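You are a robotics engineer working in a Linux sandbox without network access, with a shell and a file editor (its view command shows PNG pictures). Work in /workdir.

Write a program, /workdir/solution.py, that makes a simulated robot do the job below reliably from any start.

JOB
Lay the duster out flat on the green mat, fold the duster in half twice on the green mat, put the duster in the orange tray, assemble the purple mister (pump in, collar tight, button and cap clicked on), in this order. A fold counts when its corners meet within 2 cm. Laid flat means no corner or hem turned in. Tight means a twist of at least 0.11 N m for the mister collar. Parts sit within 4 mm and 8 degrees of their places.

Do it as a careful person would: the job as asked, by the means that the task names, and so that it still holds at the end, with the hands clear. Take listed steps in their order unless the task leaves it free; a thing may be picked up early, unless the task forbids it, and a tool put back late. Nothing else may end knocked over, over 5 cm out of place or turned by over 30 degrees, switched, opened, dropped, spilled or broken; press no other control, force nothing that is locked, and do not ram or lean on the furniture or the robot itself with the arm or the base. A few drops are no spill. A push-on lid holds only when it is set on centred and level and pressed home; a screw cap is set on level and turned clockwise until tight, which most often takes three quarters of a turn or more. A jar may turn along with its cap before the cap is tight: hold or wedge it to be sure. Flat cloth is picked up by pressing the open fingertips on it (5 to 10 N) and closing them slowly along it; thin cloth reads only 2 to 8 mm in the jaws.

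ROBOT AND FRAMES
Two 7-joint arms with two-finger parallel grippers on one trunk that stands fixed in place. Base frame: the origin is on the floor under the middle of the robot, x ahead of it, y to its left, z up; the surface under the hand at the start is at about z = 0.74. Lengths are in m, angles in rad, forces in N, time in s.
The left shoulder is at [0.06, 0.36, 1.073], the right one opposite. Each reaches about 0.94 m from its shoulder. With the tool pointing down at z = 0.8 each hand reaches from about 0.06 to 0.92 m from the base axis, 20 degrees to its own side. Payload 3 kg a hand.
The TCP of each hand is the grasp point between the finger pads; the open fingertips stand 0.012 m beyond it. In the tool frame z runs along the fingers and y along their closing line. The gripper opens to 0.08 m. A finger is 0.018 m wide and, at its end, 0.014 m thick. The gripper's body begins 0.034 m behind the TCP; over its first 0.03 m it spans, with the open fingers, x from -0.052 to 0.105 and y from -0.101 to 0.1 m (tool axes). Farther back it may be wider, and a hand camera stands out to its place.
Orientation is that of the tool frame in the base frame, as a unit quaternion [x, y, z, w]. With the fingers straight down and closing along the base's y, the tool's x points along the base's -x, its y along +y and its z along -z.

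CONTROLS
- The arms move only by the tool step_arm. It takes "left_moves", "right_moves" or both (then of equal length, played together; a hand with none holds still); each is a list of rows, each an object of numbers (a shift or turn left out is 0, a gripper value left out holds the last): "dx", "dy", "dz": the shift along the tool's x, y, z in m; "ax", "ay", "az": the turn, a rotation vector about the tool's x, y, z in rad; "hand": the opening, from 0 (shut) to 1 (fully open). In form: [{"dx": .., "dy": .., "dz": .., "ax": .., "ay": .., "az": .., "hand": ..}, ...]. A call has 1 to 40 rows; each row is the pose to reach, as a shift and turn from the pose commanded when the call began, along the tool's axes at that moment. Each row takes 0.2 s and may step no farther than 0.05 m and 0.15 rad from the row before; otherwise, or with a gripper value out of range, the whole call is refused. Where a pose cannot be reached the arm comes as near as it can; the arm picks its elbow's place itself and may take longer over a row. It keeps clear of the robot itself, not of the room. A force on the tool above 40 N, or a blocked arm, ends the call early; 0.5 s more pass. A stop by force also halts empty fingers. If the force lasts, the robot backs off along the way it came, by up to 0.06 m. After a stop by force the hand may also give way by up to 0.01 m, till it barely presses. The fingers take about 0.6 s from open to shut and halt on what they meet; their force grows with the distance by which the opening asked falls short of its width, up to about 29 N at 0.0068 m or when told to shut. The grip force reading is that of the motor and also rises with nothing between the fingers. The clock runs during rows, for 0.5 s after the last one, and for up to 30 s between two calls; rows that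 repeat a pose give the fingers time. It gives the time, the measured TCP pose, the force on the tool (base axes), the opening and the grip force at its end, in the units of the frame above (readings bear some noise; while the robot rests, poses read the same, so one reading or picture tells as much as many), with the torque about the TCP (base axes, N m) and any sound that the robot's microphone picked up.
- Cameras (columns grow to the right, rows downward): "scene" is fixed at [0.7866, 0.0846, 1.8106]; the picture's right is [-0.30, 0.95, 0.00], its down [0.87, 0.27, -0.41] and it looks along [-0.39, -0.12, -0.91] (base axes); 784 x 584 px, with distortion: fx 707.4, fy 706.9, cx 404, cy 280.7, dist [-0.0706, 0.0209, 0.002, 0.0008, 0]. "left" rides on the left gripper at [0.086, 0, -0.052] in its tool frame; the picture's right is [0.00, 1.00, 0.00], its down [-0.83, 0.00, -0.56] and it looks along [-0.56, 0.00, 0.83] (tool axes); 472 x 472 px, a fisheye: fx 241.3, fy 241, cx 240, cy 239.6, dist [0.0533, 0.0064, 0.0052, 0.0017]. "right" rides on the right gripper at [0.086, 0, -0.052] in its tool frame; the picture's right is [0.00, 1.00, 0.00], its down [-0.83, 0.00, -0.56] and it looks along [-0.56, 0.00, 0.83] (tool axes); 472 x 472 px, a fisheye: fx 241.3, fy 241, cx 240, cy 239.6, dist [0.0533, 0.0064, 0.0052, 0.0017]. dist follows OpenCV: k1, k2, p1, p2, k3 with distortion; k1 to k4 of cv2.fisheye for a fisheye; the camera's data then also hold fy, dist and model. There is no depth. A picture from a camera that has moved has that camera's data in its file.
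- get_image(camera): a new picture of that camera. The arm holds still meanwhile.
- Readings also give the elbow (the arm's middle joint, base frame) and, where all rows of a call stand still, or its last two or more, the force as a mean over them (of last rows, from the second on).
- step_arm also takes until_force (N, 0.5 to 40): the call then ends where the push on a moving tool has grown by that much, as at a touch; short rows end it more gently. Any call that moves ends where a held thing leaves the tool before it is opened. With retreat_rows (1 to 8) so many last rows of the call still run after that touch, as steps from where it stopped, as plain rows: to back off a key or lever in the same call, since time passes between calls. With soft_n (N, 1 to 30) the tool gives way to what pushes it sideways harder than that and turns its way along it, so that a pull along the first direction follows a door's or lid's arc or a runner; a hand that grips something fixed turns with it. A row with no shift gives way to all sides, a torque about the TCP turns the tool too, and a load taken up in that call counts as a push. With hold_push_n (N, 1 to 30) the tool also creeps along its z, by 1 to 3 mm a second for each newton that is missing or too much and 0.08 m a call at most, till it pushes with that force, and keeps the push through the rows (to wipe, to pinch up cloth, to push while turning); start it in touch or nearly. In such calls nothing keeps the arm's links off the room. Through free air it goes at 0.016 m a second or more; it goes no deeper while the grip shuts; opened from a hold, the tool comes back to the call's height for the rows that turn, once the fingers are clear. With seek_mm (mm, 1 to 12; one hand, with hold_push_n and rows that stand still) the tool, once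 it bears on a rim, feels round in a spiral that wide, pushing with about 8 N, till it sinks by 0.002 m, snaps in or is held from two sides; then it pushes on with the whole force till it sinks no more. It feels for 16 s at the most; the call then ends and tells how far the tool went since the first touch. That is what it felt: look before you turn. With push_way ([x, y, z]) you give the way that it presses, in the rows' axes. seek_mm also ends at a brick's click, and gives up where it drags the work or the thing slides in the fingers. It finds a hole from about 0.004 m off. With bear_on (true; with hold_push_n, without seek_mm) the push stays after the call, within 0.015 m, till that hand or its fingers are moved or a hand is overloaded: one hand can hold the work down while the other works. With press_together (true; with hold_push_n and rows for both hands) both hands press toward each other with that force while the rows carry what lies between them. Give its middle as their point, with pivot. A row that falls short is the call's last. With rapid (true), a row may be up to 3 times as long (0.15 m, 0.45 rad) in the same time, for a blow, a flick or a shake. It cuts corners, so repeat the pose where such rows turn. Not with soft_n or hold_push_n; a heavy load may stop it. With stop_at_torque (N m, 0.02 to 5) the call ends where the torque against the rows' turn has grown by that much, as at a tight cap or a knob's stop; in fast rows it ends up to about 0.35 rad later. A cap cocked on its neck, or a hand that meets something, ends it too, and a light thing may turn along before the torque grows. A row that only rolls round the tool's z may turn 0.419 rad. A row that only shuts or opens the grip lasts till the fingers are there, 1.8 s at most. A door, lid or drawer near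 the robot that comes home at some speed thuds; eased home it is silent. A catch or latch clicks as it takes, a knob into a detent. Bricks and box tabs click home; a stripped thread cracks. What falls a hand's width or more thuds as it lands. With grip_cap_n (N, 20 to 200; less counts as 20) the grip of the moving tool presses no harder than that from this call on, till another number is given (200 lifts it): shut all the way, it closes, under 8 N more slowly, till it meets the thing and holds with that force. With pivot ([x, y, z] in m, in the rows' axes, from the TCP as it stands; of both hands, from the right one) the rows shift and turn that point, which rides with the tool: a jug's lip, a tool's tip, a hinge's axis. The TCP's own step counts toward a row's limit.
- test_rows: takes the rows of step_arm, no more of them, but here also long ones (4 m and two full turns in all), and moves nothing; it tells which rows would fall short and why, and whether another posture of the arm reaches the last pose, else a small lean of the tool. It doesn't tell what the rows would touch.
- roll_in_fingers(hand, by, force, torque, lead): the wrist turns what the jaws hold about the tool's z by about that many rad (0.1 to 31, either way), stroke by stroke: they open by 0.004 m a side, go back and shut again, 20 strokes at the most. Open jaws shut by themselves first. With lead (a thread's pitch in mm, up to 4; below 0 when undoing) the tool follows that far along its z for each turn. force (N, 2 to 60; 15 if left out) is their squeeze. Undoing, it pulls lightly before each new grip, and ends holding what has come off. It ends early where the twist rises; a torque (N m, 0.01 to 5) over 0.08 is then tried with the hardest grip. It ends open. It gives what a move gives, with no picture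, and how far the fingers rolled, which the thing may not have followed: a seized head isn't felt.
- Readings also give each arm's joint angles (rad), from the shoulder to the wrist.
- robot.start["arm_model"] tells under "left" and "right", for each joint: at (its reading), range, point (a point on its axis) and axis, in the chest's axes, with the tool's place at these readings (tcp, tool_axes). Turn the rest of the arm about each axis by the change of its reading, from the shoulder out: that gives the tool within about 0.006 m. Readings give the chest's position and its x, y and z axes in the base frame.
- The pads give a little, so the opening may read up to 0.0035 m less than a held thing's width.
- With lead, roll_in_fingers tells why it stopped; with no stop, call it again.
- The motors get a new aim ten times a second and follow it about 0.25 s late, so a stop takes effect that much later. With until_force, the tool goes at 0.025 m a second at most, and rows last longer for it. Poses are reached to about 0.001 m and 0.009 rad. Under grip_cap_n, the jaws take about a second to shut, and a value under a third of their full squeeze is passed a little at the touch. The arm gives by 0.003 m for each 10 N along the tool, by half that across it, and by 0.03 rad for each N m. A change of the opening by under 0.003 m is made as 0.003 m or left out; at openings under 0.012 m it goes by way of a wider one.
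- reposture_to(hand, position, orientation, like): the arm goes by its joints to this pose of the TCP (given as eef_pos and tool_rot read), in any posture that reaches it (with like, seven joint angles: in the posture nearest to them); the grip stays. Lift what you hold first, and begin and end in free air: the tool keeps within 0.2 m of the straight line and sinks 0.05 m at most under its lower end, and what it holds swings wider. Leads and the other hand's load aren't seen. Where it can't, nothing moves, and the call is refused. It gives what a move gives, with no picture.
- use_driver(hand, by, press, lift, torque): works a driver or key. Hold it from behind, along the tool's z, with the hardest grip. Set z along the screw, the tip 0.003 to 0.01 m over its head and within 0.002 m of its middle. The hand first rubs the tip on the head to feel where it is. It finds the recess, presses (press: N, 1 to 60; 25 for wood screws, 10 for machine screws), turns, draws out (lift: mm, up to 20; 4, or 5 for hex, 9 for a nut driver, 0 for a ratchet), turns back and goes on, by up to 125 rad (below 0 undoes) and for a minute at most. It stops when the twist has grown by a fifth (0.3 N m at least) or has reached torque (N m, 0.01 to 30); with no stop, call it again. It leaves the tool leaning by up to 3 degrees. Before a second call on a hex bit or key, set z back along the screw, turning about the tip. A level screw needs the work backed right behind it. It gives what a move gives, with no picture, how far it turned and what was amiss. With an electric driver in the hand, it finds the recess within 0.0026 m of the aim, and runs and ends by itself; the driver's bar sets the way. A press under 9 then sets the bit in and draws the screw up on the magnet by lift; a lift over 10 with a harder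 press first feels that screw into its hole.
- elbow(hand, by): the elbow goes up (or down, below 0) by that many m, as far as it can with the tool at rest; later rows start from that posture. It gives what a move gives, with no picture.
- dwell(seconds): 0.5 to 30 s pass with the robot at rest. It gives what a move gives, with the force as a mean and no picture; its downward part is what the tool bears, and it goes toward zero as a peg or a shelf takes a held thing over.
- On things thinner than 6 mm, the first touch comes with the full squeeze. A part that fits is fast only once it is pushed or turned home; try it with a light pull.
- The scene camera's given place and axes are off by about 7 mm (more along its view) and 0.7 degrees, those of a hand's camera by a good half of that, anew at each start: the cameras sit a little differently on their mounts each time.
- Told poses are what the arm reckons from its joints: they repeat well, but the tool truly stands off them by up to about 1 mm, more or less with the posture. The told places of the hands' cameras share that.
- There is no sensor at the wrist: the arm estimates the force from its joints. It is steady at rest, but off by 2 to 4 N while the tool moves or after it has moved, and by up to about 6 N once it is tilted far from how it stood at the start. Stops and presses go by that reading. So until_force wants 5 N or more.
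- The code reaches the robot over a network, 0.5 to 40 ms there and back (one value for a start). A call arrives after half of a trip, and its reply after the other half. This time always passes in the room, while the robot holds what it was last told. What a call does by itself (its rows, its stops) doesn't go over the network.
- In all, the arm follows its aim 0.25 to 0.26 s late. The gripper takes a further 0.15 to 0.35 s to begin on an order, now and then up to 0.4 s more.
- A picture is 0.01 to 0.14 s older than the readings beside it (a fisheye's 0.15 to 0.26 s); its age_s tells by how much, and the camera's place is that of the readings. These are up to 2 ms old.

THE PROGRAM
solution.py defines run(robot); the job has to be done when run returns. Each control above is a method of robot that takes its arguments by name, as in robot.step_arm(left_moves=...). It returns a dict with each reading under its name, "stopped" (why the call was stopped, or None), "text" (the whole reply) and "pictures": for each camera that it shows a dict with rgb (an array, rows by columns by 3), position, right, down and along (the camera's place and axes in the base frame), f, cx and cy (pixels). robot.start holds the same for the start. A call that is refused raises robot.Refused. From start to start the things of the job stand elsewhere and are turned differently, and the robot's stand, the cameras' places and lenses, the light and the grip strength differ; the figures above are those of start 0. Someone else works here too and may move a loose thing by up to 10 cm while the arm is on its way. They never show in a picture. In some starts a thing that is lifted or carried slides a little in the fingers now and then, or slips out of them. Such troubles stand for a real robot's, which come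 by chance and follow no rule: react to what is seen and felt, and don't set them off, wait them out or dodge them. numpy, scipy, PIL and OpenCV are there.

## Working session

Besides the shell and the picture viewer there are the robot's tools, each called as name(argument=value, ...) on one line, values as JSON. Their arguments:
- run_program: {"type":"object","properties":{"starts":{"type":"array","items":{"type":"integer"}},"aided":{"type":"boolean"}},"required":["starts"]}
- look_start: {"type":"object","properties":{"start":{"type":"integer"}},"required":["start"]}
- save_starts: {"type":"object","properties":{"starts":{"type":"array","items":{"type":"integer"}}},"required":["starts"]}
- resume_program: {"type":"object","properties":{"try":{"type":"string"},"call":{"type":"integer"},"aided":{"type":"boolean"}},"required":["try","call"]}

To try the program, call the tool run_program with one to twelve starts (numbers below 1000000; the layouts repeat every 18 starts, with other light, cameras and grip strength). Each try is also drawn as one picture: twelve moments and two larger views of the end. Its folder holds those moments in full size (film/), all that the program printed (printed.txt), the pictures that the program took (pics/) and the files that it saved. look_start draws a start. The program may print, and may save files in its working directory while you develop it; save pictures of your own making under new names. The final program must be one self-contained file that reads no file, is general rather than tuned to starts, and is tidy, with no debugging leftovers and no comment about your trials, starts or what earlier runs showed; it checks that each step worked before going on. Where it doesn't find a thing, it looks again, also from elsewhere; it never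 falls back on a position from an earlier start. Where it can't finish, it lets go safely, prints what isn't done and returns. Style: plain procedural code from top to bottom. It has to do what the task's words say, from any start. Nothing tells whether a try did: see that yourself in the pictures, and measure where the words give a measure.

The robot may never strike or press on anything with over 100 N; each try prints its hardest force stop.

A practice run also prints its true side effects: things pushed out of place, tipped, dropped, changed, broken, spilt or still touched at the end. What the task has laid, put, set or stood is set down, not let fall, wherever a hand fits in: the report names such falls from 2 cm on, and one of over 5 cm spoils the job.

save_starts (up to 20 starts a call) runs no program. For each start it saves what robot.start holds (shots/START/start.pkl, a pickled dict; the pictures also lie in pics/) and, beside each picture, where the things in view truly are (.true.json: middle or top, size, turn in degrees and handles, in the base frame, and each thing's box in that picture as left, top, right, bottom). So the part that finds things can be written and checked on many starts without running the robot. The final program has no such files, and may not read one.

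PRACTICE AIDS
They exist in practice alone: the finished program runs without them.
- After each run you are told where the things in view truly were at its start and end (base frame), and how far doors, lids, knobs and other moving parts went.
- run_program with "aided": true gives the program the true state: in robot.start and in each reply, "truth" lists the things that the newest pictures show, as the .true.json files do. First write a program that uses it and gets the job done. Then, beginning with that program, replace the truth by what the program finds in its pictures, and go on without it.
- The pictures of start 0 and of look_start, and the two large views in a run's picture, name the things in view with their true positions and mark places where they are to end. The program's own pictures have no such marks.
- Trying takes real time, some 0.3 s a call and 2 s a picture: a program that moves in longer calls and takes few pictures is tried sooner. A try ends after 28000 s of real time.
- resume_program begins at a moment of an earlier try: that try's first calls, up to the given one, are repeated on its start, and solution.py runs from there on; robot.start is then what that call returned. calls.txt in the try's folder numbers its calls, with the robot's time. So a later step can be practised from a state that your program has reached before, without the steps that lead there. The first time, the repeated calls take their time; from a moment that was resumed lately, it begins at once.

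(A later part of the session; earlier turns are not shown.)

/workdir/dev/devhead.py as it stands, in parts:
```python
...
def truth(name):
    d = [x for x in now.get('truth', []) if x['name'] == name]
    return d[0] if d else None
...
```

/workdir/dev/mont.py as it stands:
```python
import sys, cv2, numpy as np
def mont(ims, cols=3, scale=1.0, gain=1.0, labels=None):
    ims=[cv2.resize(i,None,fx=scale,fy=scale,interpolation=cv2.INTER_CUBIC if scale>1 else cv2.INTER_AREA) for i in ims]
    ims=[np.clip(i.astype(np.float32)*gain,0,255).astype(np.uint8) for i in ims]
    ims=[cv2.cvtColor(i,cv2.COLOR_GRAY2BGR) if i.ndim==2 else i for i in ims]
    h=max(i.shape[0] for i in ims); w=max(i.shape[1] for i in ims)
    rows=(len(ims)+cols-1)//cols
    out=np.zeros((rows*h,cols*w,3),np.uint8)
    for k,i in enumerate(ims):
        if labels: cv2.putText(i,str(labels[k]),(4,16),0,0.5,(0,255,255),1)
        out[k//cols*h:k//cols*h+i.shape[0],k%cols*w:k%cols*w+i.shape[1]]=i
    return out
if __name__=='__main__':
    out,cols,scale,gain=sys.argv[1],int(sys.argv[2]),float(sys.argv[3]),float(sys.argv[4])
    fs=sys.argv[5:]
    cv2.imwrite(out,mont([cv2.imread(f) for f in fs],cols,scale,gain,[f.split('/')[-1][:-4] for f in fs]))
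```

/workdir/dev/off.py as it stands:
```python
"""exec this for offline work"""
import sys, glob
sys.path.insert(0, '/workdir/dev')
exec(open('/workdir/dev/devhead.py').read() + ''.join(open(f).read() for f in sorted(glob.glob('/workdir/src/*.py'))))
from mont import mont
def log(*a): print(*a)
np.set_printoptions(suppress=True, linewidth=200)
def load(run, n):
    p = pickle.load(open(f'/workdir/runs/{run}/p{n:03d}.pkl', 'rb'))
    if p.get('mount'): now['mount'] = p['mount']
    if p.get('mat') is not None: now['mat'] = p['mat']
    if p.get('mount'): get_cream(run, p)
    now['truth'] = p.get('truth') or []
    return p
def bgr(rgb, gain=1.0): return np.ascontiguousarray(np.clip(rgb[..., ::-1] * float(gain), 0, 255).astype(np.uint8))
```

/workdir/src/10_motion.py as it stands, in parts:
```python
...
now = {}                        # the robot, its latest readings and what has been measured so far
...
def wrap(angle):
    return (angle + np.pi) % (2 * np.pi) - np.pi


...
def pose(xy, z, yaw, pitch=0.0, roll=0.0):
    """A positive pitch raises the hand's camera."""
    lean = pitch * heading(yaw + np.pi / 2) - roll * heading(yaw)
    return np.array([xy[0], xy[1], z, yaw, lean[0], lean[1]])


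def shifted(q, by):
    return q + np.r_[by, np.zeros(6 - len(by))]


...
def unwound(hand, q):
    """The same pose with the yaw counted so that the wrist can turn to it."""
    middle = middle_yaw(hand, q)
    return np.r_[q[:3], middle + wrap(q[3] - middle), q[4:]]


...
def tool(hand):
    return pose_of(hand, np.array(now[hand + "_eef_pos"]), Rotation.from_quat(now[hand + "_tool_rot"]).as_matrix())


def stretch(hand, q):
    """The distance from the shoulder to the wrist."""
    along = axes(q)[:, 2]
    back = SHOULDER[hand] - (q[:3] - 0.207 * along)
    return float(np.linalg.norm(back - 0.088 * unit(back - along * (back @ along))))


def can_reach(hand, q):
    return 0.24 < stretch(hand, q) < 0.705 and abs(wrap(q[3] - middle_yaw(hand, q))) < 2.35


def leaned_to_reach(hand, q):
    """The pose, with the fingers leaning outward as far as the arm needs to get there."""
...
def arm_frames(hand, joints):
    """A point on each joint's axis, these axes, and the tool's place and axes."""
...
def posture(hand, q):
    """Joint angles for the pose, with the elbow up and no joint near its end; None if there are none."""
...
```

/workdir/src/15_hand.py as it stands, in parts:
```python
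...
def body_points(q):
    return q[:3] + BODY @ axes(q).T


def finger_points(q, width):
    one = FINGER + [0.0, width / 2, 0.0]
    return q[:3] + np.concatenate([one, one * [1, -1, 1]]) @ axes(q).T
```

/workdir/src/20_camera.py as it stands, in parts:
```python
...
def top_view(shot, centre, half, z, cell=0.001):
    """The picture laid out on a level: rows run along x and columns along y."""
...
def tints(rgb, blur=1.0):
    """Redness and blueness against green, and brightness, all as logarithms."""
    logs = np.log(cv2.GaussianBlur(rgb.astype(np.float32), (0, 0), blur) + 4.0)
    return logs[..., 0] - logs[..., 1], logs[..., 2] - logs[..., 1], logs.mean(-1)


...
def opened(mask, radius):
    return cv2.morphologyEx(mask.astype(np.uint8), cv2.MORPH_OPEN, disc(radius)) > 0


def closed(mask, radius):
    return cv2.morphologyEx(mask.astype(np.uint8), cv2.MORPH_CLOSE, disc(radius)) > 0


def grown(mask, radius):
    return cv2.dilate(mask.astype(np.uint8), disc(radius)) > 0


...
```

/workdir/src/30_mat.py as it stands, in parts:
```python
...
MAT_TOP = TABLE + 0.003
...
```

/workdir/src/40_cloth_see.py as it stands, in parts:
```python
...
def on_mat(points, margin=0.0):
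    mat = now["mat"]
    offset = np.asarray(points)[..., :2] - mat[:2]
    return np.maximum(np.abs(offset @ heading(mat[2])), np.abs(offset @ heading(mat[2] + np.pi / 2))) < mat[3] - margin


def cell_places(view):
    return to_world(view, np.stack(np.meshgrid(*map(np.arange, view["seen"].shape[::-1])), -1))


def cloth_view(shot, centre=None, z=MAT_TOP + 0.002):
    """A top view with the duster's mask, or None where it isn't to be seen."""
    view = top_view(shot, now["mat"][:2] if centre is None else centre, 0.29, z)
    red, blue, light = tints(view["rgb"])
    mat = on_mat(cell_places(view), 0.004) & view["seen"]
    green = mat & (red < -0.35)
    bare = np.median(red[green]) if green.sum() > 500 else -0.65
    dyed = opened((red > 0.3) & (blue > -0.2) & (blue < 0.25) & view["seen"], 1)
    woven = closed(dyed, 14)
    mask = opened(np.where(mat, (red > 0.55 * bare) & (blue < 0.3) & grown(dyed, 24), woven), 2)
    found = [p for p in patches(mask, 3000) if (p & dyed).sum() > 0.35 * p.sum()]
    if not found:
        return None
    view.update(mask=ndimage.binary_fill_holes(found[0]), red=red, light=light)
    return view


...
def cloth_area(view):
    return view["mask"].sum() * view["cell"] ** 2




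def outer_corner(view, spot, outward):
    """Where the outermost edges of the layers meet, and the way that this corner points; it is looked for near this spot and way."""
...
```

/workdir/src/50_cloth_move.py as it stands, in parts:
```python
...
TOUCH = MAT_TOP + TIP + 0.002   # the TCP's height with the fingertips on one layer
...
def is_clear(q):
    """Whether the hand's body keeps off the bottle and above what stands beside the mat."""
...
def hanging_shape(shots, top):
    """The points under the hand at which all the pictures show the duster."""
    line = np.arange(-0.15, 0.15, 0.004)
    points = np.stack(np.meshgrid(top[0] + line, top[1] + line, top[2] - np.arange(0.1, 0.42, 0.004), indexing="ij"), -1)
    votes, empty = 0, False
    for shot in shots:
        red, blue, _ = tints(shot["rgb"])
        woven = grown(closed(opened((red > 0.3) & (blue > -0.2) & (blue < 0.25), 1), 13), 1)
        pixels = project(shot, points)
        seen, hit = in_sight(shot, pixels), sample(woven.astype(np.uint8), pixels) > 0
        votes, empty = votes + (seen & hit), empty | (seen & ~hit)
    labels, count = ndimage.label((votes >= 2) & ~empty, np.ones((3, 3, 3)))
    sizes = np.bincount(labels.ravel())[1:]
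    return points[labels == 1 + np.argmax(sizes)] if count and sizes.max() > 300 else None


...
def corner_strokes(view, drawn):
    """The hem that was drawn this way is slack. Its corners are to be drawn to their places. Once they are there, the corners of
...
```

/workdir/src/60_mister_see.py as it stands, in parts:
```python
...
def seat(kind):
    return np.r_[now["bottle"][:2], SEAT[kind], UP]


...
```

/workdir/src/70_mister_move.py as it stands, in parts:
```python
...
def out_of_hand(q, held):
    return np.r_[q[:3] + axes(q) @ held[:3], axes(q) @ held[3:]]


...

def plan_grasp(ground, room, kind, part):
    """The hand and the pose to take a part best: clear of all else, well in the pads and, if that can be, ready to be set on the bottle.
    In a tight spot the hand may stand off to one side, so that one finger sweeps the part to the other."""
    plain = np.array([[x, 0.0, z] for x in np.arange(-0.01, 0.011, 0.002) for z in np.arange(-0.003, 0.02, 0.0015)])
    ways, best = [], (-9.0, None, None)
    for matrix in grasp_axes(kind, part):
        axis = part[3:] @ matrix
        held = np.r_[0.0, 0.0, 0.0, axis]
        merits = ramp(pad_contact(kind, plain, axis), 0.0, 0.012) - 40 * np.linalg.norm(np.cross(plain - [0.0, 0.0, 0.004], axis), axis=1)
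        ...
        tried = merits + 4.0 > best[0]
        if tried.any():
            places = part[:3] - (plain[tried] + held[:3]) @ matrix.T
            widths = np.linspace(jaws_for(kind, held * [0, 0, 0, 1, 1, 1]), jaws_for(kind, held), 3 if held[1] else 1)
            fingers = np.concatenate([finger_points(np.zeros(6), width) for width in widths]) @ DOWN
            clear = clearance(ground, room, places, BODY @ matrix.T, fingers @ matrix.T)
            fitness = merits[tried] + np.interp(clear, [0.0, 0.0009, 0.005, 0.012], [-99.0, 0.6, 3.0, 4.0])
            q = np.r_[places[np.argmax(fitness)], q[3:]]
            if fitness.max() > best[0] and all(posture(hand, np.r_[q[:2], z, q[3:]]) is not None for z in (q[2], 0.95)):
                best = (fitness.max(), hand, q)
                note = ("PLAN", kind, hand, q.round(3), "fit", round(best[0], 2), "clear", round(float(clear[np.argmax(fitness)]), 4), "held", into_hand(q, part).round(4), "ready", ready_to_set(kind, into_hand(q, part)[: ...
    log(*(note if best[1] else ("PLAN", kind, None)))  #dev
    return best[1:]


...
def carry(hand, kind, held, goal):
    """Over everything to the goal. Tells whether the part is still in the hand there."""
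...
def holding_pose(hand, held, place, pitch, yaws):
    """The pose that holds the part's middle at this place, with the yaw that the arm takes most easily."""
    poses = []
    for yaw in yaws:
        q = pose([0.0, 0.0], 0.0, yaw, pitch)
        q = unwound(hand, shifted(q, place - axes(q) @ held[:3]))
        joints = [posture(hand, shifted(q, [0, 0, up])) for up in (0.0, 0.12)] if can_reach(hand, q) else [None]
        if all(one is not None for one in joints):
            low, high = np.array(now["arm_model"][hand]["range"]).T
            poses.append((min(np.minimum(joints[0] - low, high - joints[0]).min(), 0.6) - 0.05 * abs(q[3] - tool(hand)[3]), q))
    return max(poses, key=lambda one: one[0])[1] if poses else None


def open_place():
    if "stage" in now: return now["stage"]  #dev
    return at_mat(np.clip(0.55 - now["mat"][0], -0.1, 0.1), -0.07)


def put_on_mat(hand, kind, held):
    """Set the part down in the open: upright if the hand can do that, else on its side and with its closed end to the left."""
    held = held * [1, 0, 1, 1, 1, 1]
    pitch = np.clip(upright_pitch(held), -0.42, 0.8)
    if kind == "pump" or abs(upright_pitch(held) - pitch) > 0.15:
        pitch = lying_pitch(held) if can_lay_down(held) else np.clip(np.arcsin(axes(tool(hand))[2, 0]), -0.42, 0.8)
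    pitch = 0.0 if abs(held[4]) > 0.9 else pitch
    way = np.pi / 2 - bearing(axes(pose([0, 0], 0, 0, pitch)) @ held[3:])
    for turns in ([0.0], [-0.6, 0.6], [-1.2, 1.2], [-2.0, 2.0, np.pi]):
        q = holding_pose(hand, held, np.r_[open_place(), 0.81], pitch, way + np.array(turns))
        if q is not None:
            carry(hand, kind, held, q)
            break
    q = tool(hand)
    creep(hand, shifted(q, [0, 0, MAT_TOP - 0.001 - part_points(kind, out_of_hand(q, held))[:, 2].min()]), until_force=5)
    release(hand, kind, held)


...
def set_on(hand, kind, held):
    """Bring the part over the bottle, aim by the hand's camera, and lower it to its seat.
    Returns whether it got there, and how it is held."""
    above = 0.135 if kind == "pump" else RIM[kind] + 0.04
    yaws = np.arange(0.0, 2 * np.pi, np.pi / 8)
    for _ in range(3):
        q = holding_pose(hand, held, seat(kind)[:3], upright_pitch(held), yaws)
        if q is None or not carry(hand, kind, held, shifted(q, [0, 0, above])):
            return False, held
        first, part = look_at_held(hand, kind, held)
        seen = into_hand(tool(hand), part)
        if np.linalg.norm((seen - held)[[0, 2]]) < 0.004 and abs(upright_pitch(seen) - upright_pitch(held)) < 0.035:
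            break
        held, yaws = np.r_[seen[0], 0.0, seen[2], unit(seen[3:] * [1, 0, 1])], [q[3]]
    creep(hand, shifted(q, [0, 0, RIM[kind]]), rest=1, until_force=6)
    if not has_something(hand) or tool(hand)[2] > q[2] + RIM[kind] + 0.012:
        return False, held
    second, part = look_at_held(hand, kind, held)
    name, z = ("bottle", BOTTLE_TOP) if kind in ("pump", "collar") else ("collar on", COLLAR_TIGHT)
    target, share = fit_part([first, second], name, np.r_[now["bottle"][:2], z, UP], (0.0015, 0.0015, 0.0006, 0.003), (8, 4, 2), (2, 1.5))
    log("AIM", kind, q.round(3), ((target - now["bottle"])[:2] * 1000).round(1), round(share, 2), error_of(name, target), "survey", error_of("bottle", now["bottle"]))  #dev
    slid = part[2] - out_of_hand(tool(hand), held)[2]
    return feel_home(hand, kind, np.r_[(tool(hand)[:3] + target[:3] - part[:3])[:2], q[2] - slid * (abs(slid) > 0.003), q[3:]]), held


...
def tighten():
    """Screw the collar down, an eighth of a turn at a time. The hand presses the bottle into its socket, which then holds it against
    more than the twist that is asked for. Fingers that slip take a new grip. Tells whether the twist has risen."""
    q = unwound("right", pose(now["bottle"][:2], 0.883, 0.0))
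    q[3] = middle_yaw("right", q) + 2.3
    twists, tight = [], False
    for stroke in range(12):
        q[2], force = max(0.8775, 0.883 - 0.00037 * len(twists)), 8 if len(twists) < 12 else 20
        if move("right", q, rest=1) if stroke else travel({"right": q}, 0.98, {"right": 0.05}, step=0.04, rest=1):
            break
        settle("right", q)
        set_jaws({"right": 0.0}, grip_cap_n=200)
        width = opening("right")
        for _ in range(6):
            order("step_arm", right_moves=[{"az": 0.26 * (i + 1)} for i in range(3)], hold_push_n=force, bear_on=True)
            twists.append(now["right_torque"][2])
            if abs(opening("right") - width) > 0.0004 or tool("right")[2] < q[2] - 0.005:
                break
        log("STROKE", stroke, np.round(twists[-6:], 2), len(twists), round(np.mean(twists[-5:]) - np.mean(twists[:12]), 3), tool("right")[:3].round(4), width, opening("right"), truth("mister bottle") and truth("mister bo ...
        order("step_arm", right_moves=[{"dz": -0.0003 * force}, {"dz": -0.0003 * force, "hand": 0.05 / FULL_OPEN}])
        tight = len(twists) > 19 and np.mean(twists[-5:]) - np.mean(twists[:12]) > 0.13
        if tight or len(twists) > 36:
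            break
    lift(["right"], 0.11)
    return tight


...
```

```bash
cd /workdir; python3 - <<'E'
s=open('src/70_mister_move.py').read()
s=s.replace('''def plan_grasp(ground, room, kind, part):''','''def posture_by_bottle(hand, q):
    """Joint angles for the pose; None where the wrist, which stands out along the sixth joint's axis, would touch the bottle."""
    joints = posture(hand, q)
    if joints is None:
        return None
    points, spins = arm_frames(hand, joints)[:2]
    gaps = points[5] + np.outer([0.0, 0.05, 0.1], spins[5]) - seat("cap")[:3]
    return joints if np.linalg.norm(np.maximum(gaps, [-1.0, -1.0, 0.0]), axis=1).min() > 0.065 else None


def plan_grasp(ground, room, kind, part):''')
s=s.replace("all(posture(hand, np.r_[q[:2], z, q[3:]]) is not None for z in (q[2], 0.95))","all(posture_by_bottle(hand, np.r_[q[:2], z, q[3:]]) is not None for z in (q[2], 0.95))")
s=s.replace("joints = [posture(hand, shifted(q, [0, 0, up])) for up in (0.0, 0.12)]","joints = [posture_by_bottle(hand, shifted(q, [0, 0, up])) for up in (0.0, 0.12)]")
s=s.replace("q = holding_pose(hand, held, np.r_[open_place(), 0.81], pitch, way + np.array(turns))\n        if q is not None:\n            carry(hand, kind, held, q)","q = holding_pose(hand, held, np.r_[open_place(), 0.76], pitch, way + np.array(turns))\n        if q is not None:\n            carry(hand, kind, held, shifted(q, [0, 0, 0.05]))")
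s=s.replace("8 if len(twists) < 12 else 20","8 if len(twists) < 12 else 23")
s=s.replace("""    slid = part[2] - out_of_hand(tool(hand), held)[2]
""","""    if share < 0.2:
        return False, held
    slid = part[2] - out_of_hand(tool(hand), held)[2]
""")
open('src/70_mister_move.py','w').write(s)
E
sed -n '/^def tints/,/^def disc/p' src/20_camera.py
cat > dev/c3.py <<'E'
exec(open('/workdir/dev/off.py').read())
for d in sorted(glob.glob('/workdir/runs/09[04]_start*')):
    run=d.split('/')[-1]; out=run
    for n in range(9,16):
        p=load(run,n)
        if p['camera']=='left': break
    t=truth('duster'); 
    view=top_view(p,now['mat'][:2],0.29,0.745); red,blue,light=tints(view['rgb']); pl=cell_places(view)
    m=on_mat(pl,0.01)&view['seen']; c=now['cream']['left']; cr=now['cream']['right']
    dy=opened(m&(red-c[0]>0.3),1); g=m&(red-c[0]<-0.35)
    q=load(run,9); v2=top_view(q,now['mat'][:2]+[0.14,-0.33],0.08,0.745); r2,b2,_=tints(v2['rgb']); o=r2-cr[0]>0.2
    f=lambda a:np.percentile(a,[3,50,97]).round(2)
    print(run[-2:],n,'creamL',c[:2].round(2),'R',cr[:2].round(2),'dye red',f(red[dy]-c[0]),'blue',f(blue[dy]-c[1]),'mat',np.median(red[g]-c[0]).round(2),np.median(blue[g]-c[1]).round(2),'tray',f(r2[o]-cr[0]),f(b2[o]-cr[1]))
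E
python3 dev/c3.py
```

```text
def tints(rgb, blur=1.0):
    """Redness and blueness against green, and brightness, all as logarithms."""
    logs = np.log(cv2.GaussianBlur(rgb.astype(np.float32), (0, 0), blur) + 4.0)
    return logs[..., 0] - logs[..., 1], logs[..., 2] - logs[..., 1], logs.mean(-1)


def disc(radius):
36 12 creamL [ 0.03 -0.26] R [ 0.03 -0.2 ] dye red [0.32 0.53 1.3 ] blue [-0.1   0.04  0.09] mat -0.54 -0.14 tray [0.46 0.49 0.55] [-1.18 -0.82 -0.75]
38 12 creamL [ 0.01 -0.19] R [ 0.04 -0.19] dye red [0.32 0.5  1.23] blue [-0.06  0.05  0.09] mat -0.54 -0.13 tray [0.46 0.47 0.5 ] [-0.77 -0.72 -0.66]
40 12 creamL [-0.03 -0.09] R [-0.02 -0.11] dye red [0.32 0.52 1.26] blue [-0.01  0.07  0.12] mat -0.55 -0.13 tray [0.46 0.49 0.56] [-1.12 -0.76 -0.68]
41 12 creamL [ 0.02 -0.22] R [ 0.03 -0.21] dye red [0.32 0.51 1.3 ] blue [-0.09  0.05  0.12] mat -0.55 -0.14 tray [0.45 0.47 0.51] [-0.92 -0.77 -0.71]
42 9 creamL [ 0.02 -0.22] R [ 0.03 -0.21] dye red [0.32 0.5  1.26] blue [0.02 0.13 0.17] mat -0.55 -0.06 tray [0.43 0.45 0.47] [-0.66 -0.6  -0.53]
43 12 creamL [-0.03 -0.11] R [-0.03 -0.14] dye red [0.32 0.51 1.26] blue [-0.03  0.07  0.11] mat -0.56 -0.13 tray [0.46 0.48 0.51] [-0.86 -0.76 -0.7 ]
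46 12 creamL [ 0.03 -0.19] R [ 0.02 -0.21] dye red [0.32 0.51 1.23] blue [-0.04  0.07  0.1 ] mat -0.55 -0.13 tray [0.46 0.48 0.54] [-0.99 -0.79 -0.71]
47 12 creamL [-0.03 -0.13] R [-0.01 -0.18] dye red [0.32 0.5  1.24] blue [-0.01  0.07  0.11] mat -0.56 -0.13 tray [0.46 0.49 0.56] [-1.23 -0.79 -0.71]
49 12 creamL [ 0.01 -0.17] R [-0.01 -0.16] dye red [0.32 0.51 1.22] blue [-0.04  0.07  0.11] mat -0.54 -0.13 tray [0.46 0.48 0.51] [-0.84 -0.77 -0.7 ]
50 12 creamL [-0.09 -0.12] R [-0.02 -0.16] dye red [0.32 0.5  1.22] blue [-0.    0.08  0.12] mat -0.56 -0.12 tray [0.46 0.48 0.54] [-1.06 -0.73 -0.67]
51 12 creamL [-0.04 -0.12] R [-0.03 -0.14] dye red [0.32 0.51 1.24] blue [-0.03  0.07  0.13] mat -0.55 -0.13 tray [0.46 0.48 0.56] [-1.19 -0.74 -0.68]
53 12 creamL [-0.01 -0.1 ] R [-0.03 -0.1 ] dye red [0.32 0.51 1.21] blue [-0.01  0.08  0.13] mat -0.54 -0.12 tray [0.47 0.48 0.5 ] [-0.82 -0.77 -0.72]
54 12 creamL [ 0.06 -0.24] R [ 0.05 -0.24] dye red [0.32 0.51 1.24] blue [-0.06  0.05  0.09] mat -0.54 -0.13 tray [0.47 0.49 0.55] [-1.24 -0.8  -0.75]
55 12 creamL [-0.07 -0.15] R [ 0.03 -0.19] dye red [0.32 0.51 1.25] blue [-0.04  0.06  0.11] mat -0.55 -0.13 tray [0.46 0.47 0.5 ] [-0.82 -0.76 -0.69]
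57 12 creamL [ 0.04 -0.18] R [-0.05 -0.14] dye red [0.32 0.5  1.25] blue [-0.06  0.05  0.09] mat -0.54 -0.14 tray [0.46 0.47 0.49] [-0.77 -0.74 -0.69]
58 12 creamL [ 0.06 -0.2 ] R [ 0.02 -0.18] dye red [0.32 0.51 1.22] blue [-0.06  0.06  0.09] mat -0.54 -0.13 tray [0.46 0.49 0.55] [-1.2  -0.78 -0.7 ]
60 12 creamL [ 0.   -0.25] R [-0.01 -0.15] dye red [0.32 0.5  1.26] blue [-0.12  0.04  0.09] mat -0.55 -0.14 tray [0.47 0.48 0.5 ] [-0.8  -0.76 -0.72]
61 12 creamL [ 0.02 -0.17] R [ 0.01 -0.22] dye red [0.32 0.5  1.24] blue [-0.04  0.06  0.1 ] mat -0.53 -0.13 tray [0.46 0.48 0.51] [-0.92 -0.79 -0.73]
63 12 creamL [-0.06 -0.13] R [-0.01 -0.16] dye red [0.32 0.51 1.22] blue [-0.02  0.08  0.13] mat -0.56 -0.13 tray [0.46 0.48 0.5 ] [-0.8  -0.74 -0.68]
65 12 creamL [ 0.02 -0.19] R [ 0.01 -0.2 ] dye red [0.32 0.5  1.24] blue [-0.03  0.07  0.11] mat -0.54 -0.13 tray [0.46 0.48 0.55] [-1.23 -0.77 -0.73]
66 12 creamL [-0.04 -0.13] R [ 0.01 -0.2 ] dye red [0.32 0.51 1.24] blue [-0.04  0.06  0.13] mat -0.56 -0.13 tray [0.46 0.48 0.55] [-1.04 -0.82 -0.72]
67 12 creamL [-0.04 -0.14] R [-0.01 -0.17] dye red [0.32 0.51 1.24] blue [-0.02  0.07  0.11] mat -0.54 -0.13 tray [0.46 0.47 0.5 ] [-0.77 -0.73 -0.66]
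69 12 creamL [-0.02 -0.11] R [-0.02 -0.08] dye red [0.32 0.51 1.21] blue [-0.02  0.07  0.11] mat -0.54 -0.13 tray [0.46 0.48 0.56] [-1.11 -0.72 -0.66]
71 12 creamL [-0.   -0.17] R [ 0.03 -0.2 ] dye red [0.32 0.51 1.24] blue [-0.02  0.07  0.11] mat -0.54 -0.12 tray [0.46 0.48 0.5 ] [-0.84 -0.79 -0.74]
```

```bash
cd /workdir; cp src/50_cloth_move.py dev/old50m.py; cp src/40_cloth_see.py dev/old40m.py; python3 - <<'E'
s=open('src/40_cloth_see.py').read()
s=s.replace('''def cloth_view(shot, centre=None''','''def dye(rgb, camera):
    """The picture's redness against that of the table, and where it shows the duster's red."""
    red, blue, _ = np.stack(tints(rgb)) - now["cream"][camera][:, None, None]
    return red, blue, opened((red > 0.3) & (blue > -0.2) & (blue < 0.3), 1)


def cloth_view(shot, centre=None''')
s=s.replace('''    red, blue, light = tints(view["rgb"])
''','''    red, blue, dyed = dye(view["rgb"], shot["camera"])
''')
s=s.replace('''    dyed = opened((red > 0.3) & (blue > -0.2) & (blue < 0.25) & view["seen"], 1)
''','''    dyed &= view["seen"]
''')
s=s.replace("(blue < 0.3) & grown(dyed, 24)","(blue < 0.45) & grown(dyed, 24)").replace(", red=red, light=light)",", red=red)").replace("if green.sum() > 500 else -0.65","if green.sum() > 500 else -0.55")
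s=s.replace('''view["cell"] ** 2




def outer''','''view["cell"] ** 2


def outer''')
s=s.replace('''"""The picture's redness against that of the table, and where it shows the duster's red."""''','''"""The picture's redness and blueness against those of the table, and where it shows the duster's red."""''')
open('src/40_cloth_see.py','w').write(s)
s=open('src/50_cloth_move.py').read()
s=s.replace('''        red, blue, _ = tints(shot["rgb"])
        woven = grown(closed(opened((red > 0.3) & (blue > -0.2) & (blue < 0.25), 1), 13), 1)
''','''        woven = grown(closed(dye(shot["rgb"], shot["camera"])[2], 13), 1)
''')
open('src/50_cloth_move.py','w').write(s)
E
grep -n '\["light"\]' src/4*.py src/5*.py; cat dev/sy.py | head -40; for s in 38 41 46 47 49 50 53; do python3 dev/sy.py 090_start$s | cut -c1-900; done
```

```text
import sys,glob,re
for d in sorted(glob.glob(f'/workdir/runs/{sys.argv[1]}_start*'),key=lambda d:int(d.split('start')[-1])):
    out=[]
    for l in open(d+'/log.txt'):
        w=l.split()
        if not w: continue
        if w[0]=='LOOK': out.append(f'{w[1]}:{w[7] if len(w)>7 else 0}')
        elif w[0]=='HANG': out.append('H')
        elif w[0]=='TAKEN': out.append('T%d'%(float(w[2])*1000))
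        elif w[0]=='APEX': out.append('A' if '[]' not in l[:12] else 'a-')
        elif w[0]=='TAUT': out.append('P')
        elif w[0]=='TUGGED': out.append(last)
        elif w[0]=='STROKES': last=w[1]; out+=['(none)'] if 'None,' in l else []
        elif w[0]=='MISS': out.append('MISS' if len(w)==1 else 'nopose')
        elif w[0]=='RESULT':
            out.append('\n   '+re.sub(r'\s+',' ',l.strip()[7:]).replace('. ',' ').replace('.]',']')[:170]+'\n     ')
            if w[1]=='duster': break
    print(d.split('/')[-1],' '.join(out))
```

```bash
cd /workdir; python3 dev/sy.py 090 | grep -v '^ *\(fold\|tray\|duster\)' | cut -c1-800 | grep -v '^ *$'; grep -h '^STROKES' runs/090_start{46,53,43,47,50}/log.txt | grep None | cut -c1-260 | head -12
```

```text
090_start36 17:0 
090_start38 12:0.226 H T3 A P 21:0.316 H T2 A P 30:0.331 H T1 a- MISS 37:0.184 H T3 a- MISS 44:0.274 H T2 A P 53:0.684 P 56:0.738 tug 57:0.89 tug 58:0.946 drag 59:1.006 P 62:0.742 tug 63:0.857 tug 64:0.91 tug 65:0.886 tug 66:0.838 H T2 A P 75:0.507 H T1 A P 84:0.624 
090_start40 12:0.283 MISS 13:0.289 H T3 a- MISS 20:0.185 H T0 MISS 24:0.235 H T1 A P 33:0.722 P 36:0.763 tug 37:0.935 drag 38:0.997 
   flat 38 call 259 t 380.8 0.98
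      P 41:0.519 
      53:0.273 
      64:0.177 MISS 68:0.194 H T2 A P 77:0.245 MISS 78:0.254 MISS 79:0.256 H T1 A P 88:0.325 
090_start41 12:0.224 H T2 A P 21:0.713 tug 22:0.245 H T2 A P 31:0.511 P 34:0.607 P 37:0.685 H T0 MISS 41:0.222 H T3 A P 50:0.586 P 53:0.701 P 56:0.744 tug 57:0.942 drag 58:1.015 P 61:0.795 P 64:0.739 tug 65:0.949 drag 66:1.015 P 69:0.79 H T1 a- MISS 76:0.214 
090_start42 13:0.219 H T1 A P 22:0.47 H T1 A P 31:0.742 tug 32:0.814 tug 33:0.864 tug 34:0.893 tug 35:0.877 P 38:0.757 tug 39:0.934 drag 40:0.954 tug 41:1.0 drag 42:1.008 P 45:0.776 tug 46:0.886 tug 47:0.847 tug 48:0.832 tug 49:0.752 P 52:0.76 tug 53:0.962 drag 54:0.991 drag 55:1.004 P 58:0.75 tug 59:0.837 tug 60:0.957 drag 61:1.024 
   flat 61 call 540 t 787.4 1.0
      P 64:0.525 
      75:0.271 
      81:0.196 H T1 A P 90:0.498 
090_start43 12:0.279 H T1 A P 21:0.658 H T1 A P 30:0.563 H T2 A P 39:0.725 tug 40:0.205 H T1 A P 49:0.701 P 52:0.718 tug 53:0.939 drag 54:0.952 (none) P 57:0.728 tug 58:0.857 tug 59:0.889 tug 60:0.925 drag 61:1.012 
   flat 61 call 450 t 673.2 0.98
      P 64:0.513 
      76:0.28 
      H T2 a- MISS 83:0.254 
090_start46 12:0.26 H T2 A P 21:0.707 tug 22:0.904 (none) P 25:0.788 tug 26:0.899 tug 27:0.892 tug 28:0.889 tug 29:0.857 H T2 A P 38:0.59 H T2 A P 47:0.675 P 50:0.749 tug 51:0.95 (none) P 54:0.74 (none) P 57:0.756 tug 58:0.943 (none) P 61:0.753 (none) P 64:0.736 tug 65:0.946 (none) H T2 A P 74:0.537 H T2 A P 83:0.703 
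090_start47 12:0.274 H T1 a- MISS 19:0.249 MISS 23:0.195 H T2 A P 32:0.59 P 35:0.664 P 38:0.681 H T1 A P 47:0.607 P 50:0.655 tug 51:0.797 P 54:0.712 P 57:0.708 P 60:0.729 P 63:0.745 tug 64:0.888 tug 65:0.92 tug 66:0.927 tug 67:0.925 H T2 A P 76:0.6 P 79:0.695 
090_start49 12:0.196 H T2 A P 21:0.671 P 24:0.731 MISS 25:0.218 H T0 MISS 29:0.198 H T2 A P 38:0.228 H T1 A P 47:0.605 P 50:0.806 tug 51:0.877 tug 52:0.891 tug 53:0.896 tug 54:0.903 P 57:0.72 tug 58:0.904 drag 59:1.007 P 62:0.794 tug 63:0.965 drag 64:1.01 P 67:0.738 tug 68:0.908 drag 69:1.001 P 72:0.795 
090_start50 12:0.241 H T1 A P 21:0.65 P 24:0.709 H T2 A P 33:0.284 MISS 34:0.292 H T1 A P 43:0.597 P 46:0.677 H T2 A P 55:0.672 P 58:0.678 H T0 MISS 62:0.246 H T2 A P 71:0.243 H T1 a- MISS 78:0.184 
090_start51 12:0.268 H T3 A P 21:0.715 tug 22:0.909 drag 23:1.007 
   flat 23 call 129 t 187.8 1.0
      P 26:0.515 
      37:0.268 
      43:0.236 H T1 A P 52:0.265 H T2 a- MISS 59:0.232 H T1 A P 68:0.597 H T1 A P 77:0.692 P 80:0.681 tug 81:0.861 tug 82:0.93 tug 83:0.943 drag 84:0.986 
090_start53 12:0.269 H T1 A MISS 19:0.228 H T2 a- MISS 26:0.259 H T3 A P 35:0.358 H T2 a- MISS 42:0.259 H T2 a- MISS 49:0.207 MISS 50:0.209 H T1 A P 59:0.713 P 62:0.728 tug 63:0.96 (none) P 66:0.734 P 69:0.737 tug 70:0.954 (none) H T1 MISS 74:0.279 
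STROKES tug 0.026 {'right': (None, array([ 0.03 , -0.015])), 'left': (array([ 0.78,  0.31,  0.76, -1.59,  0.1 , -0.  ]), array([0.007, 0.03 ]))}
STROKES drag 0.008 {'left': (array([ 0.75,  0.31,  0.76, -1.59,  0.1 , -0.  ]), array([0.046, 0.002])), 'right': (None, array([ 0.046, -0.004]))}
STROKES tug 0.084 {'right': (None, array([0.088, 0.005])), 'left': (array([ 0.7 ,  0.34,  0.76, -1.57,  0.1 ,  0.  ]), array([ 0.087, -0.001]))}
STROKES drag 0.009 {'left': (array([ 0.75,  0.31,  0.76, -1.6 ,  0.1 , -0.  ]), array([0.047, 0.003])), 'right': (None, array([ 0.047, -0.003]))}
STROKES tug 0.083 {'right': (None, array([0.074, 0.005])), 'left': (array([ 0.7 ,  0.33,  0.76, -1.61,  0.1 , -0.  ]), array([ 0.087, -0.005]))}
STROKES drag 0.011 {'left': (array([ 0.74,  0.33,  0.76, -1.56,  0.1 ,  0.  ]), array([ 0.053, -0.008])), 'right': (None, array([ 0.053, -0.014]))}
STROKES drag 0.007 {'left': (array([ 0.79,  0.32,  0.76, -1.6 ,  0.1 , -0.08]), array([ 0.06 , -0.002])), 'right': (None, array([ 0.06 , -0.008]))}
STROKES drag 0.008 {'left': (array([ 0.8 ,  0.32,  0.76, -1.6 ,  0.09, -0.1 ]), array([ 0.054, -0.005])), 'right': (None, array([ 0.053, -0.011]))}
STROKES tug 0.029 {'left': (array([ 0.38,  0.34,  0.76, -1.4 ,  0.1 ,  0.02]), array([-0.026, -0.022])), 'right': (None, array([ 0.001, -0.033]))}
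```

```bash
cd /workdir; cat > dev/c4.py <<'E'
exec(open('/workdir/dev/off.py').read())
st=pickle.load(open(glob.glob('/workdir/shots/*/start.pkl')[0],'rb'))
now.update({k:v for k,v in st.items() if k!='pictures'})
import re
def setup(run):
    for n in (9,10,11):
        p=load(run,n)
        t=truth('duster tray'); b=truth('mister bottle')
        if t: now['tray']=(np.array(t.get('top',t.get('centre'))[:2]),wrap(4*np.radians(t['yaw']))/4)
        if b: now['bottle']=np.r_[b['centre'][:2],0.873,0,0,1]
old=stroke_pose
def stroke_pose(hand,xy,by,yaw):
    q=old(hand,xy,by,yaw)
    if q is None:
        print('  NONE',hand,xy.round(3),by.round(3),'mat',now['mat'][:2].round(3),'tray',now['tray'][0])
        for turn in np.arange(-2.2,2.3,0.4):
            ends = [leaned_to_reach(hand, pose(spot, TOUCH, yaw + turn, 0.1)) for spot in (xy, xy + by)]
            q = unwound(hand, max(ends, key=lambda q: np.linalg.norm(q[4:])))
            tips = finger_points(q, 0.0)
            low = tips[:, 2].min() + 0.003 * max(0.0, np.linalg.norm(q[4:]) - 0.1)
            q = shifted(q, np.r_[xy - tips[tips[:, 2] < low + 0.002, :2].mean(0), MAT_TOP + 0.001 - low])
            if V: print('    ',q.round(2),[(int(can_reach(hand, one)),int(is_clear(one))) for one in (q, shifted(q, by))],round(stretch(hand,shifted(q,by)),3),body_points(q)[:, 2].min().round(3))
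        return None
    return q
if __name__=='__main__':
  for run,n,drawn,V in (('090_start46',51,np.pi,1),('090_start53',63,np.pi,1),('090_start43',54,0,1),('090_start46',22,np.pi,0)):
    setup(run); v=cloth_view(load(run,n)); corner_strokes(v,drawn)
E
python3 dev/c4.py | cut -c1-200
```

```text
  NONE right [0.742 0.039] [ 0.046 -0.004] mat [0.626 0.168] tray [ 0.742 -0.175]
     [ 0.75  0.04  0.76 -0.65  0.26 -0.29] [(1, 0), (1, 0)] 0.694 0.752
     [ 0.75  0.04  0.76 -0.25  0.23 -0.29] [(1, 0), (1, 0)] 0.695 0.758
     [ 0.75  0.04  0.76  0.15  0.2  -0.31] [(1, 0), (1, 0)] 0.694 0.763
     [ 0.74  0.04  0.76  0.55  0.18 -0.34] [(1, 0), (1, 0)] 0.69 0.758
     [ 0.75  0.04  0.76  0.95  0.14 -0.35] [(1, 0), (1, 0)] 0.694 0.764
     [ 0.75  0.04  0.76  1.35  0.11 -0.36] [(1, 0), (1, 0)] 0.695 0.755
     [ 0.75  0.04  0.76  1.75  0.09 -0.37] [(1, 0), (1, 1)] 0.695 0.753
     [ 0.75  0.04  0.76  2.15  0.09 -0.37] [(1, 0), (1, 0)] 0.696 0.754
     [ 0.75  0.04  0.76  2.55  0.11 -0.38] [(1, 0), (1, 0)] 0.694 0.757
     [ 0.75  0.04  0.76  2.95  0.12 -0.36] [(1, 0), (1, 0)] 0.694 0.766
     [ 0.74  0.04  0.76  3.35  0.15 -0.34] [(1, 0), (1, 0)] 0.692 0.774
     [ 0.74  0.04  0.76  3.75  0.19 -0.33] [(1, 0), (0, 0)] 0.69 0.773
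STROKES drag 0.008 {'left': (array([ 0.75,  0.31,  0.76, -1.59,  0.1 , -0.  ]), array([0.047, 0.002])), 'right': (None, array([ 0.046, -0.004]))}
  NONE right [0.771 0.044] [ 0.06  -0.008] mat [0.675 0.168] tray [ 0.814 -0.163]
     [ 0.77  0.04  0.76 -0.66  0.55 -0.88] [(1, 0), (1, 0)] 0.703 0.69
     [ 0.77  0.05  0.76 -0.26  0.52 -0.86] [(1, 0), (1, 0)] 0.7 0.706
     [ 0.77  0.05  0.76  0.14  0.48 -0.86] [(1, 0), (1, 0)] 0.699 0.694
     [ 0.77  0.04  0.76  0.54  0.44 -0.87] [(1, 0), (1, 0)] 0.7 0.69
     [ 0.77  0.04  0.76  0.94  0.41 -0.9 ] [(1, 0), (1, 0)] 0.699 0.698
     [ 0.77  0.04  0.76  1.34  0.4  -0.94] [(1, 0), (1, 0)] 0.702 0.699
     [ 0.77  0.04  0.76  1.74  0.39 -0.98] [(1, 0), (1, 0)] 0.703 0.687
     [ 0.77  0.04  0.76  2.14  0.41 -1.01] [(1, 0), (0, 0)] 0.707 0.683
     [ 0.77  0.05  0.76  2.54  0.44 -1.04] [(1, 0), (0, 0)] 0.709 0.688
     [ 0.77  0.05  0.76  2.94  0.47 -1.06] [(1, 0), (0, 0)] 0.711 0.704
     [ 0.77  0.05  0.76  3.34  0.51 -1.06] [(1, 0), (0, 0)] 0.713 0.72
     [ 0.77  0.04  0.76  3.74  0.55 -1.04] [(1, 0), (0, 0)] 0.714 0.72
STROKES drag 0.007 {'left': (array([ 0.79,  0.32,  0.76, -1.6 ,  0.1 , -0.08]), array([ 0.06 , -0.002])), 'right': (None, array([ 0.06 , -0.008]))}
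STROKES tug 0.025 {'right': (array([ 0.68,  0.09,  0.76,  1.65, -0.09, -0.02]), array([ 0.003, -0.003])), 'left': (array([ 0.63,  0.36,  0.76, -1.49,  0.1 ,  0.01]), array([0.028, 0.007]))}
```

```bash
cd /workdir; awk '/^LOOK 21 /{f=1} /^LOOK 22 /{exit} f' runs/090_start41/log.txt | sed 's/ J\[[^]]*\]//g; s/reposture_to n0 {[^}]*}/repos/; s/stops so far.*//' | cut -c1-230;  awk '/^LOOK 39 /{f=1} /^LOOK 40 /{exit} f' runs/090_start43/log.txt | sed 's/ J\[[^]]*\]//g; s/reposture_to n0 {[^}]*}/repos/; s/stops so far.*//' | cut -c1-230 | tail -11; TIPS=1 python3 dev/tops.py 5 0.5 090_start41:21,22 090_start43:39,40 090_start38:59
```

```text
LOOK 21 flat? call 102 t 134.0 0.713 [(215, 27), (289, 11), (222, 3), (299, 11)] {'name': 'duster', 'centre': [0.564, 0.189, 0.749], 'corners': [[0.445, 0.051, 0.744], [0.657, 0.047, 0.762], [0.644, 0.321, 0.747], [0.437, 0.341, 0
STROKES tug 0.085 {'right': (array([ 0.65,  0.04,  0.76,  1.6 ,  0.01, -0.17]), array([0.089, 0.014])), 'left': (array([ 0.64,  0.31,  0.76, -1.54,  0.1 ,  0.  ]), array([0.082, 0.032]))}
#103 t=137.0 (3s) repos L [0.6351, 0.3108, 0.8999] [-1.55, 0.1, 0.0] F[1.9, 0.7, 0.9] w0.08 | 
#104 t=139.7 (4s) repos R [0.6526, 0.0437, 0.9001] [1.6, 0.01, -0.17] F[0.5, 0.9, 0.6] w0.03 | 
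#105 t=140.8 (2s)  n3  L [0.6358, 0.3113, 0.7863] [-1.54, 0.1, 0.0] F[0.1, 2.3, 1.0] w0.0015 R [0.6533, 0.0427, 0.7877] [1.59, 0.01, -0.18] F[1.3, -0.1, -0.7] w0.0 | 
#106 t=141.7 (3s)  n1  L [0.6348, 0.3107, 0.7686] [-1.55, 0.1, 0.0] F[1.6, 1.3, 3.8] w0.0015 R [0.6518, 0.044, 0.7679] [1.6, 0.01, -0.17] F[1.2, 0.4, 0.2] w0.0 | 
#107 t=143.2 (5s)  n4  L [0.6366, 0.3078, 0.7605] [-1.55, 0.1, -0.0] F[-1.7, -3.0, 16.0] w0.0015 R [0.6528, 0.0431, 0.7585] [1.59, 0.01, -0.18] F[1.8, 0.5, 2.6] w0.0 | 
#108 t=145.0 (6s)  n10  L [0.68, 0.3299, 0.7592] [-1.54, 0.1, 0.01] F[1.0, -0.1, 3.2] w0.0015 R [0.7026, 0.0503, 0.7578] [1.6, 0.0, -0.16] F[1.2, 1.0, -0.1] w0.0 | 
#109 t=146.5 (6s)  n5  L [0.7172, 0.3423, 0.7589] [-1.55, 0.1, 0.0] F[-6.2, -1.4, 12.7] w0.0015 R [0.7414, 0.0576, 0.7573] [1.6, 0.0, -0.17] F[1.8, 0.3, 0.0] w0.0 | 
TUGGED {'right': array([0.089, 0.014]), 'left': array([0.082, 0.032])} [[1.8, 0.3, 0.0], [-6.2, -1.4, 12.7]] {'name': 'duster', 'centre': [0.595, 0.211, 0.748], 'corners': [[0.447, 0.075, 0.744], [0.72, 0.065, 0.748], [0.738, 0.33
#110 t=147.6 (4s)  n2  L [0.7176, 0.3433, 0.8345] [-1.55, 0.1, 0.0] F[-1.7, -1.1, 2.4] w0.0015 R [0.7417, 0.058, 0.8372] [1.6, 0.0, -0.17] F[2.6, 1.3, 0.5] w0.0 | 
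#111 t=148.6 (4s)  n2  R [0.7415, 0.0569, 0.9806] [1.6, 0.01, -0.17] F[1.8, 0.6, -0.7] w0.0 | 
#112 t=151.9 (13s) repos R [0.3995, -0.2519, 1.0798] [-0.01, 0.0, -0.0] F[2.0, 0.9, 1.0] w0.0 | 
#113 t=152.6 (2s)  n1  R [0.4006, -0.252, 1.0798] [0.01, -0.01, 0.01] F[2.3, 0.3, 0.5] w0.0 | 
#114 t=153.7 (4s)  n2  L [0.7172, 0.3434, 0.9808] [-1.55, 0.1, -0.01] F[2.5, -0.4, 0.8] w0.0015 | 
#115 t=156.6 (13s) repos L [0.6332, 0.1681, 1.0583] [0.0, 0.0, 0.4] F[0.0, 0.0, -1.2] w0.0015 | 
#116 t=158.1 (6s)  n2  L [0.6332, 0.1684, 1.059] [-0.0, 0.0, 0.4] F[-0.1, -0.3, -0.8] w0.08 | 
#117 image left -> p022
#229 t=327.8 (10s)  n12  L [0.6506, 0.3896, 0.7583] [-1.57, 0.1, 0.01] F[-1.3, 1.4, 0.7] w0.0018 R [0.6449, 0.1114, 0.7583] [1.58, 0.01, -0.14] F[-1.3, -1.1, 0.0] w0.0 | 
#230 t=329.4 (8s)  n6  L [0.6922, 0.3952, 0.7573] [-1.57, 0.1, -0.01] F[-5.3, 0.5, 10.3] w0.0018 R [0.689, 0.1217, 0.7582] [1.58, 0.01, -0.14] F[-3.3, -1.7, 3.2] w0.0 | 
TUGGED {'right': array([0.101, 0.021]), 'left': array([0.094, 0.012])} [[-3.3, -1.7, 3.2], [-5.3, 0.5, 10.3]] {'name': 'duster', 'centre': [0.571, 0.272, 0.747], 'corners': [[0.414, 0.147, 0.744], [0.68, 0.117, 0.743], [0.693, 0.4
#231 t=330.5 (4s)  n2  L [0.6928, 0.395, 0.8354] [-1.57, 0.1, -0.01] F[-0.5, 0.1, -1.4] w0.0018 R [0.6894, 0.121, 0.8367] [1.58, 0.01, -0.14] F[0.5, 0.4, -2.8] w0.0 | 
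#232 t=331.6 (3s)  n2  R [0.6885, 0.1223, 0.9797] [1.58, 0.01, -0.14] F[-1.1, -0.2, -1.8] w0.0 | 
#233 t=334.8 (10s) repos R [0.4001, -0.2038, 1.0802] [-0.0, 0.0, -0.0] F[-1.3, -0.3, -1.3] w0.0 | 
#234 t=335.4 (3s)  n1  R [0.4002, -0.2037, 1.0802] [0.0, 0.0, -0.0] F[-1.1, -0.2, -1.4] w0.0 | 
#235 t=337.1 (5s)  n2  L [0.6943, 0.3945, 0.9797] [-1.57, 0.1, -0.0] F[-1.0, 1.5, -1.4] w0.0018 | 
#236 t=340.1 (10s) repos L [0.5827, 0.2156, 1.0584] [-0.01, 0.0, 0.4] F[0.0, 1.3, -1.1] w0.0015 | 
#237 t=341.5 (6s)  n2  L [0.5837, 0.2162, 1.0587] [0.0, -0.0, 0.4] F[-0.2, 0.8, -1.3] w0.0801 | 
#238 image left -> p040
```

View /workdir/v/a.png

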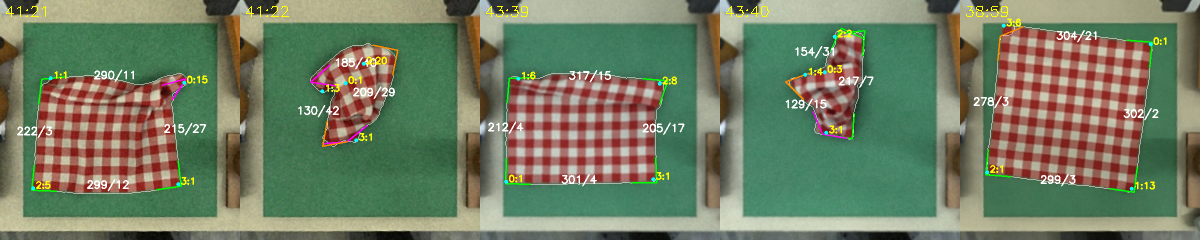

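```bash
cd /workdir; ls dev | tr '\n' ' ' | cut -c1-1500; echo; grep -l 'class ' dev/*.py; grep -h '^LOOK' runs/090_start*/log.txt | awk '$8>0.94' | sed "s/{'name.*lies_open/lies_open/" | cut -c1-140
```

```text
base.py build.py c1.py c2.py c3.py c4.py cam.py crop.py devhead.py e1.py e10.py e11.py e12.py e13.py e14.py e15.py e16.py e17.py e18.py e19.py e2.py e20.py e21.py e22.py e23.py e3.py e30.py e31.py e32.py e33.py e34.py e35.py e36.py e37.py e38.py e39.py e4.py e40.py e41.py e42.py e5.py e50.py e6.py e7.py e8.py e9.py f2.sh f3.sh k1.py k2.py k3.py k4.py k5.py k6.py lg.sh lint.py looks.sh m1.py m2.py m3.py m4.py m5.py m6.py m7.py m8.py m9.py mh.py ml.sh mont.py off.py old40m.py old50.py old50b.py old50c.py old50d.py old50e.py old50f.py old50g.py old50h.py old50i.py old50j.py old50k.py old50l.py old50m.py old70.py old70a.py ov.py own.py raw.py show.py side.py sl.sh st.py sumc.py sy.py t1.py t10.py t11.py t12.py t13.py t14.py t15.py t16.py t17.py t18.py t19.py t2.py t20.py t21.py t22.py t23.py t3.py t30.py t31.py t32.py t33.py t34.py t35.py t36.py t4.py t5.py t6.py t60.py t7.py t8.py t9.py tell.py tops.py x.py zm.py 

LOOK 58 flat? call 358 t 544.1 0.946 [(296, 4), (299, 3), (299, 8), (288, 25)] lies_open': 0.92}
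LOOK 59 flat? call 372 t 567.1 1.006 [(302, 2), (304, 21), (278, 2), (298, 2)] lies_open': 1.0}
LOOK 38 flat? call 259 t 380.8 0.997 [(304, 1), (302, 2), (299, 4), (296, 10)] lies_open': 0.98}
LOOK 57 flat? call 380 t 573.9 0.942 [(304, 8), (286, 31), (295, 10), (297, 5)] lies_open': 0.91}
LOOK 58 flat? call 394 t 595.0 1.015 [(304, 2), (302, 11), (303, 5), (300, 4)] lies_open': 1.0}
LOOK 65 flat? call 460 t 699.4 0.949 [(300, 6), (292, 27), (299, 4), (303, 2)] lies_open': 0.92}
LOOK 66 flat? call 474 t 721.4 1.015 [(302, 4), (303, 2), (302, 12), (304, 3)] lies_open': 1.0}
LOOK 40 flat? call 284 t 407.8 0.954 [(304, 6), (306, 3), (281, 3), (292, 12)] lies_open': 0.93}
LOOK 41 flat? call 301 t 432.6 1.0 [(299, 10), (308, 3), (300, 4), (305, 3)] lies_open': 0.98}
LOOK 42 flat? call 315 t 454.3 1.008 [(300, 11), (301, 2), (300, 2), (304, 3)] lies_open': 0.99}
LOOK 53 flat? call 442 t 640.2 0.962 [(298, 3), (302, 9), (293, 8), (283, 21)] lies_open': 0.94}
LOOK 54 flat? call 457 t 662.8 0.991 [(300, 8), (305, 2), (286, 4), (298, 2)] lies_open': 0.97}
LOOK 55 flat? call 472 t 684.6 1.004 [(299, 11), (301, 4), (295, 4), (300, 2)] lies_open': 0.98}
LOOK 60 flat? call 526 t 768.4 0.957 [(297, 6), (297, 21), (297, 4), (300, 2)] lies_open': 0.93}
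LOOK 61 flat? call 540 t 787.4 1.024 [(304, 2), (302, 2), (301, 2), (304, 3)] lies_open': 1.0}
LOOK 54 flat? call 367 t 537.2 0.952 [(300, 2), (301, 2), (275, 5), (293, 3)] lies_open': 0.94}
LOOK 61 flat? call 450 t 673.2 1.012 [(301, 3), (303, 3), (301, 2), (300, 2)] lies_open': 0.98}
LOOK 51 flat? call 342 t 548.2 0.95 [(292, 5), (302, 3), (299, 6), (296, 27)] lies_open': 0.93}
LOOK 58 flat? call 405 t 651.6 0.943 [(290, 10), (304, 4), (297, 11), (291, 30)] lies_open': 0.91}
LOOK 65 flat? call 467 t 755.4 0.946 [(293, 6), (305, 5), (300, 11), (287, 35)] lies_open': 0.91}
LOOK 59 flat? call 432 t 676.1 1.007 [(305, 4), (300, 4), (302, 3), (302, 8)] lies_open': 0.97}
LOOK 63 flat? call 474 t 742.0 0.965 [(302, 11), (303, 2), (295, 6), (294, 25)] lies_open': 0.94}
LOOK 64 flat? call 488 t 766.9 1.01 [(303, 10), (301, 3), (301, 2), (302, 3)] lies_open': 0.98}
LOOK 69 flat? call 541 t 854.9 1.001 [(304, 10), (298, 10), (300, 3), (302, 3)] lies_open': 0.98}
LOOK 23 flat? call 129 t 187.8 1.007 [(300, 3), (300, 3), (301, 1), (302, 2)] lies_open': 1.0}
LOOK 83 flat? call 495 t 784.5 0.943 [(285, 5), (285, 6), (293, 3), (289, 5)] lies_open': 0.93}
LOOK 84 flat? call 509 t 806.0 0.986 [(300, 7), (300, 4), (303, 2), (290, 4)] lies_open': 0.97}
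LOOK 63 flat? call 410 t 638.8 0.96 [(299, 5), (300, 6), (293, 4), (290, 22)] lies_open': 0.94}
LOOK 70 flat? call 472 t 744.2 0.954 [(292, 11), (302, 3), (297, 4), (295, 19)] lies_open': 0.93}
```

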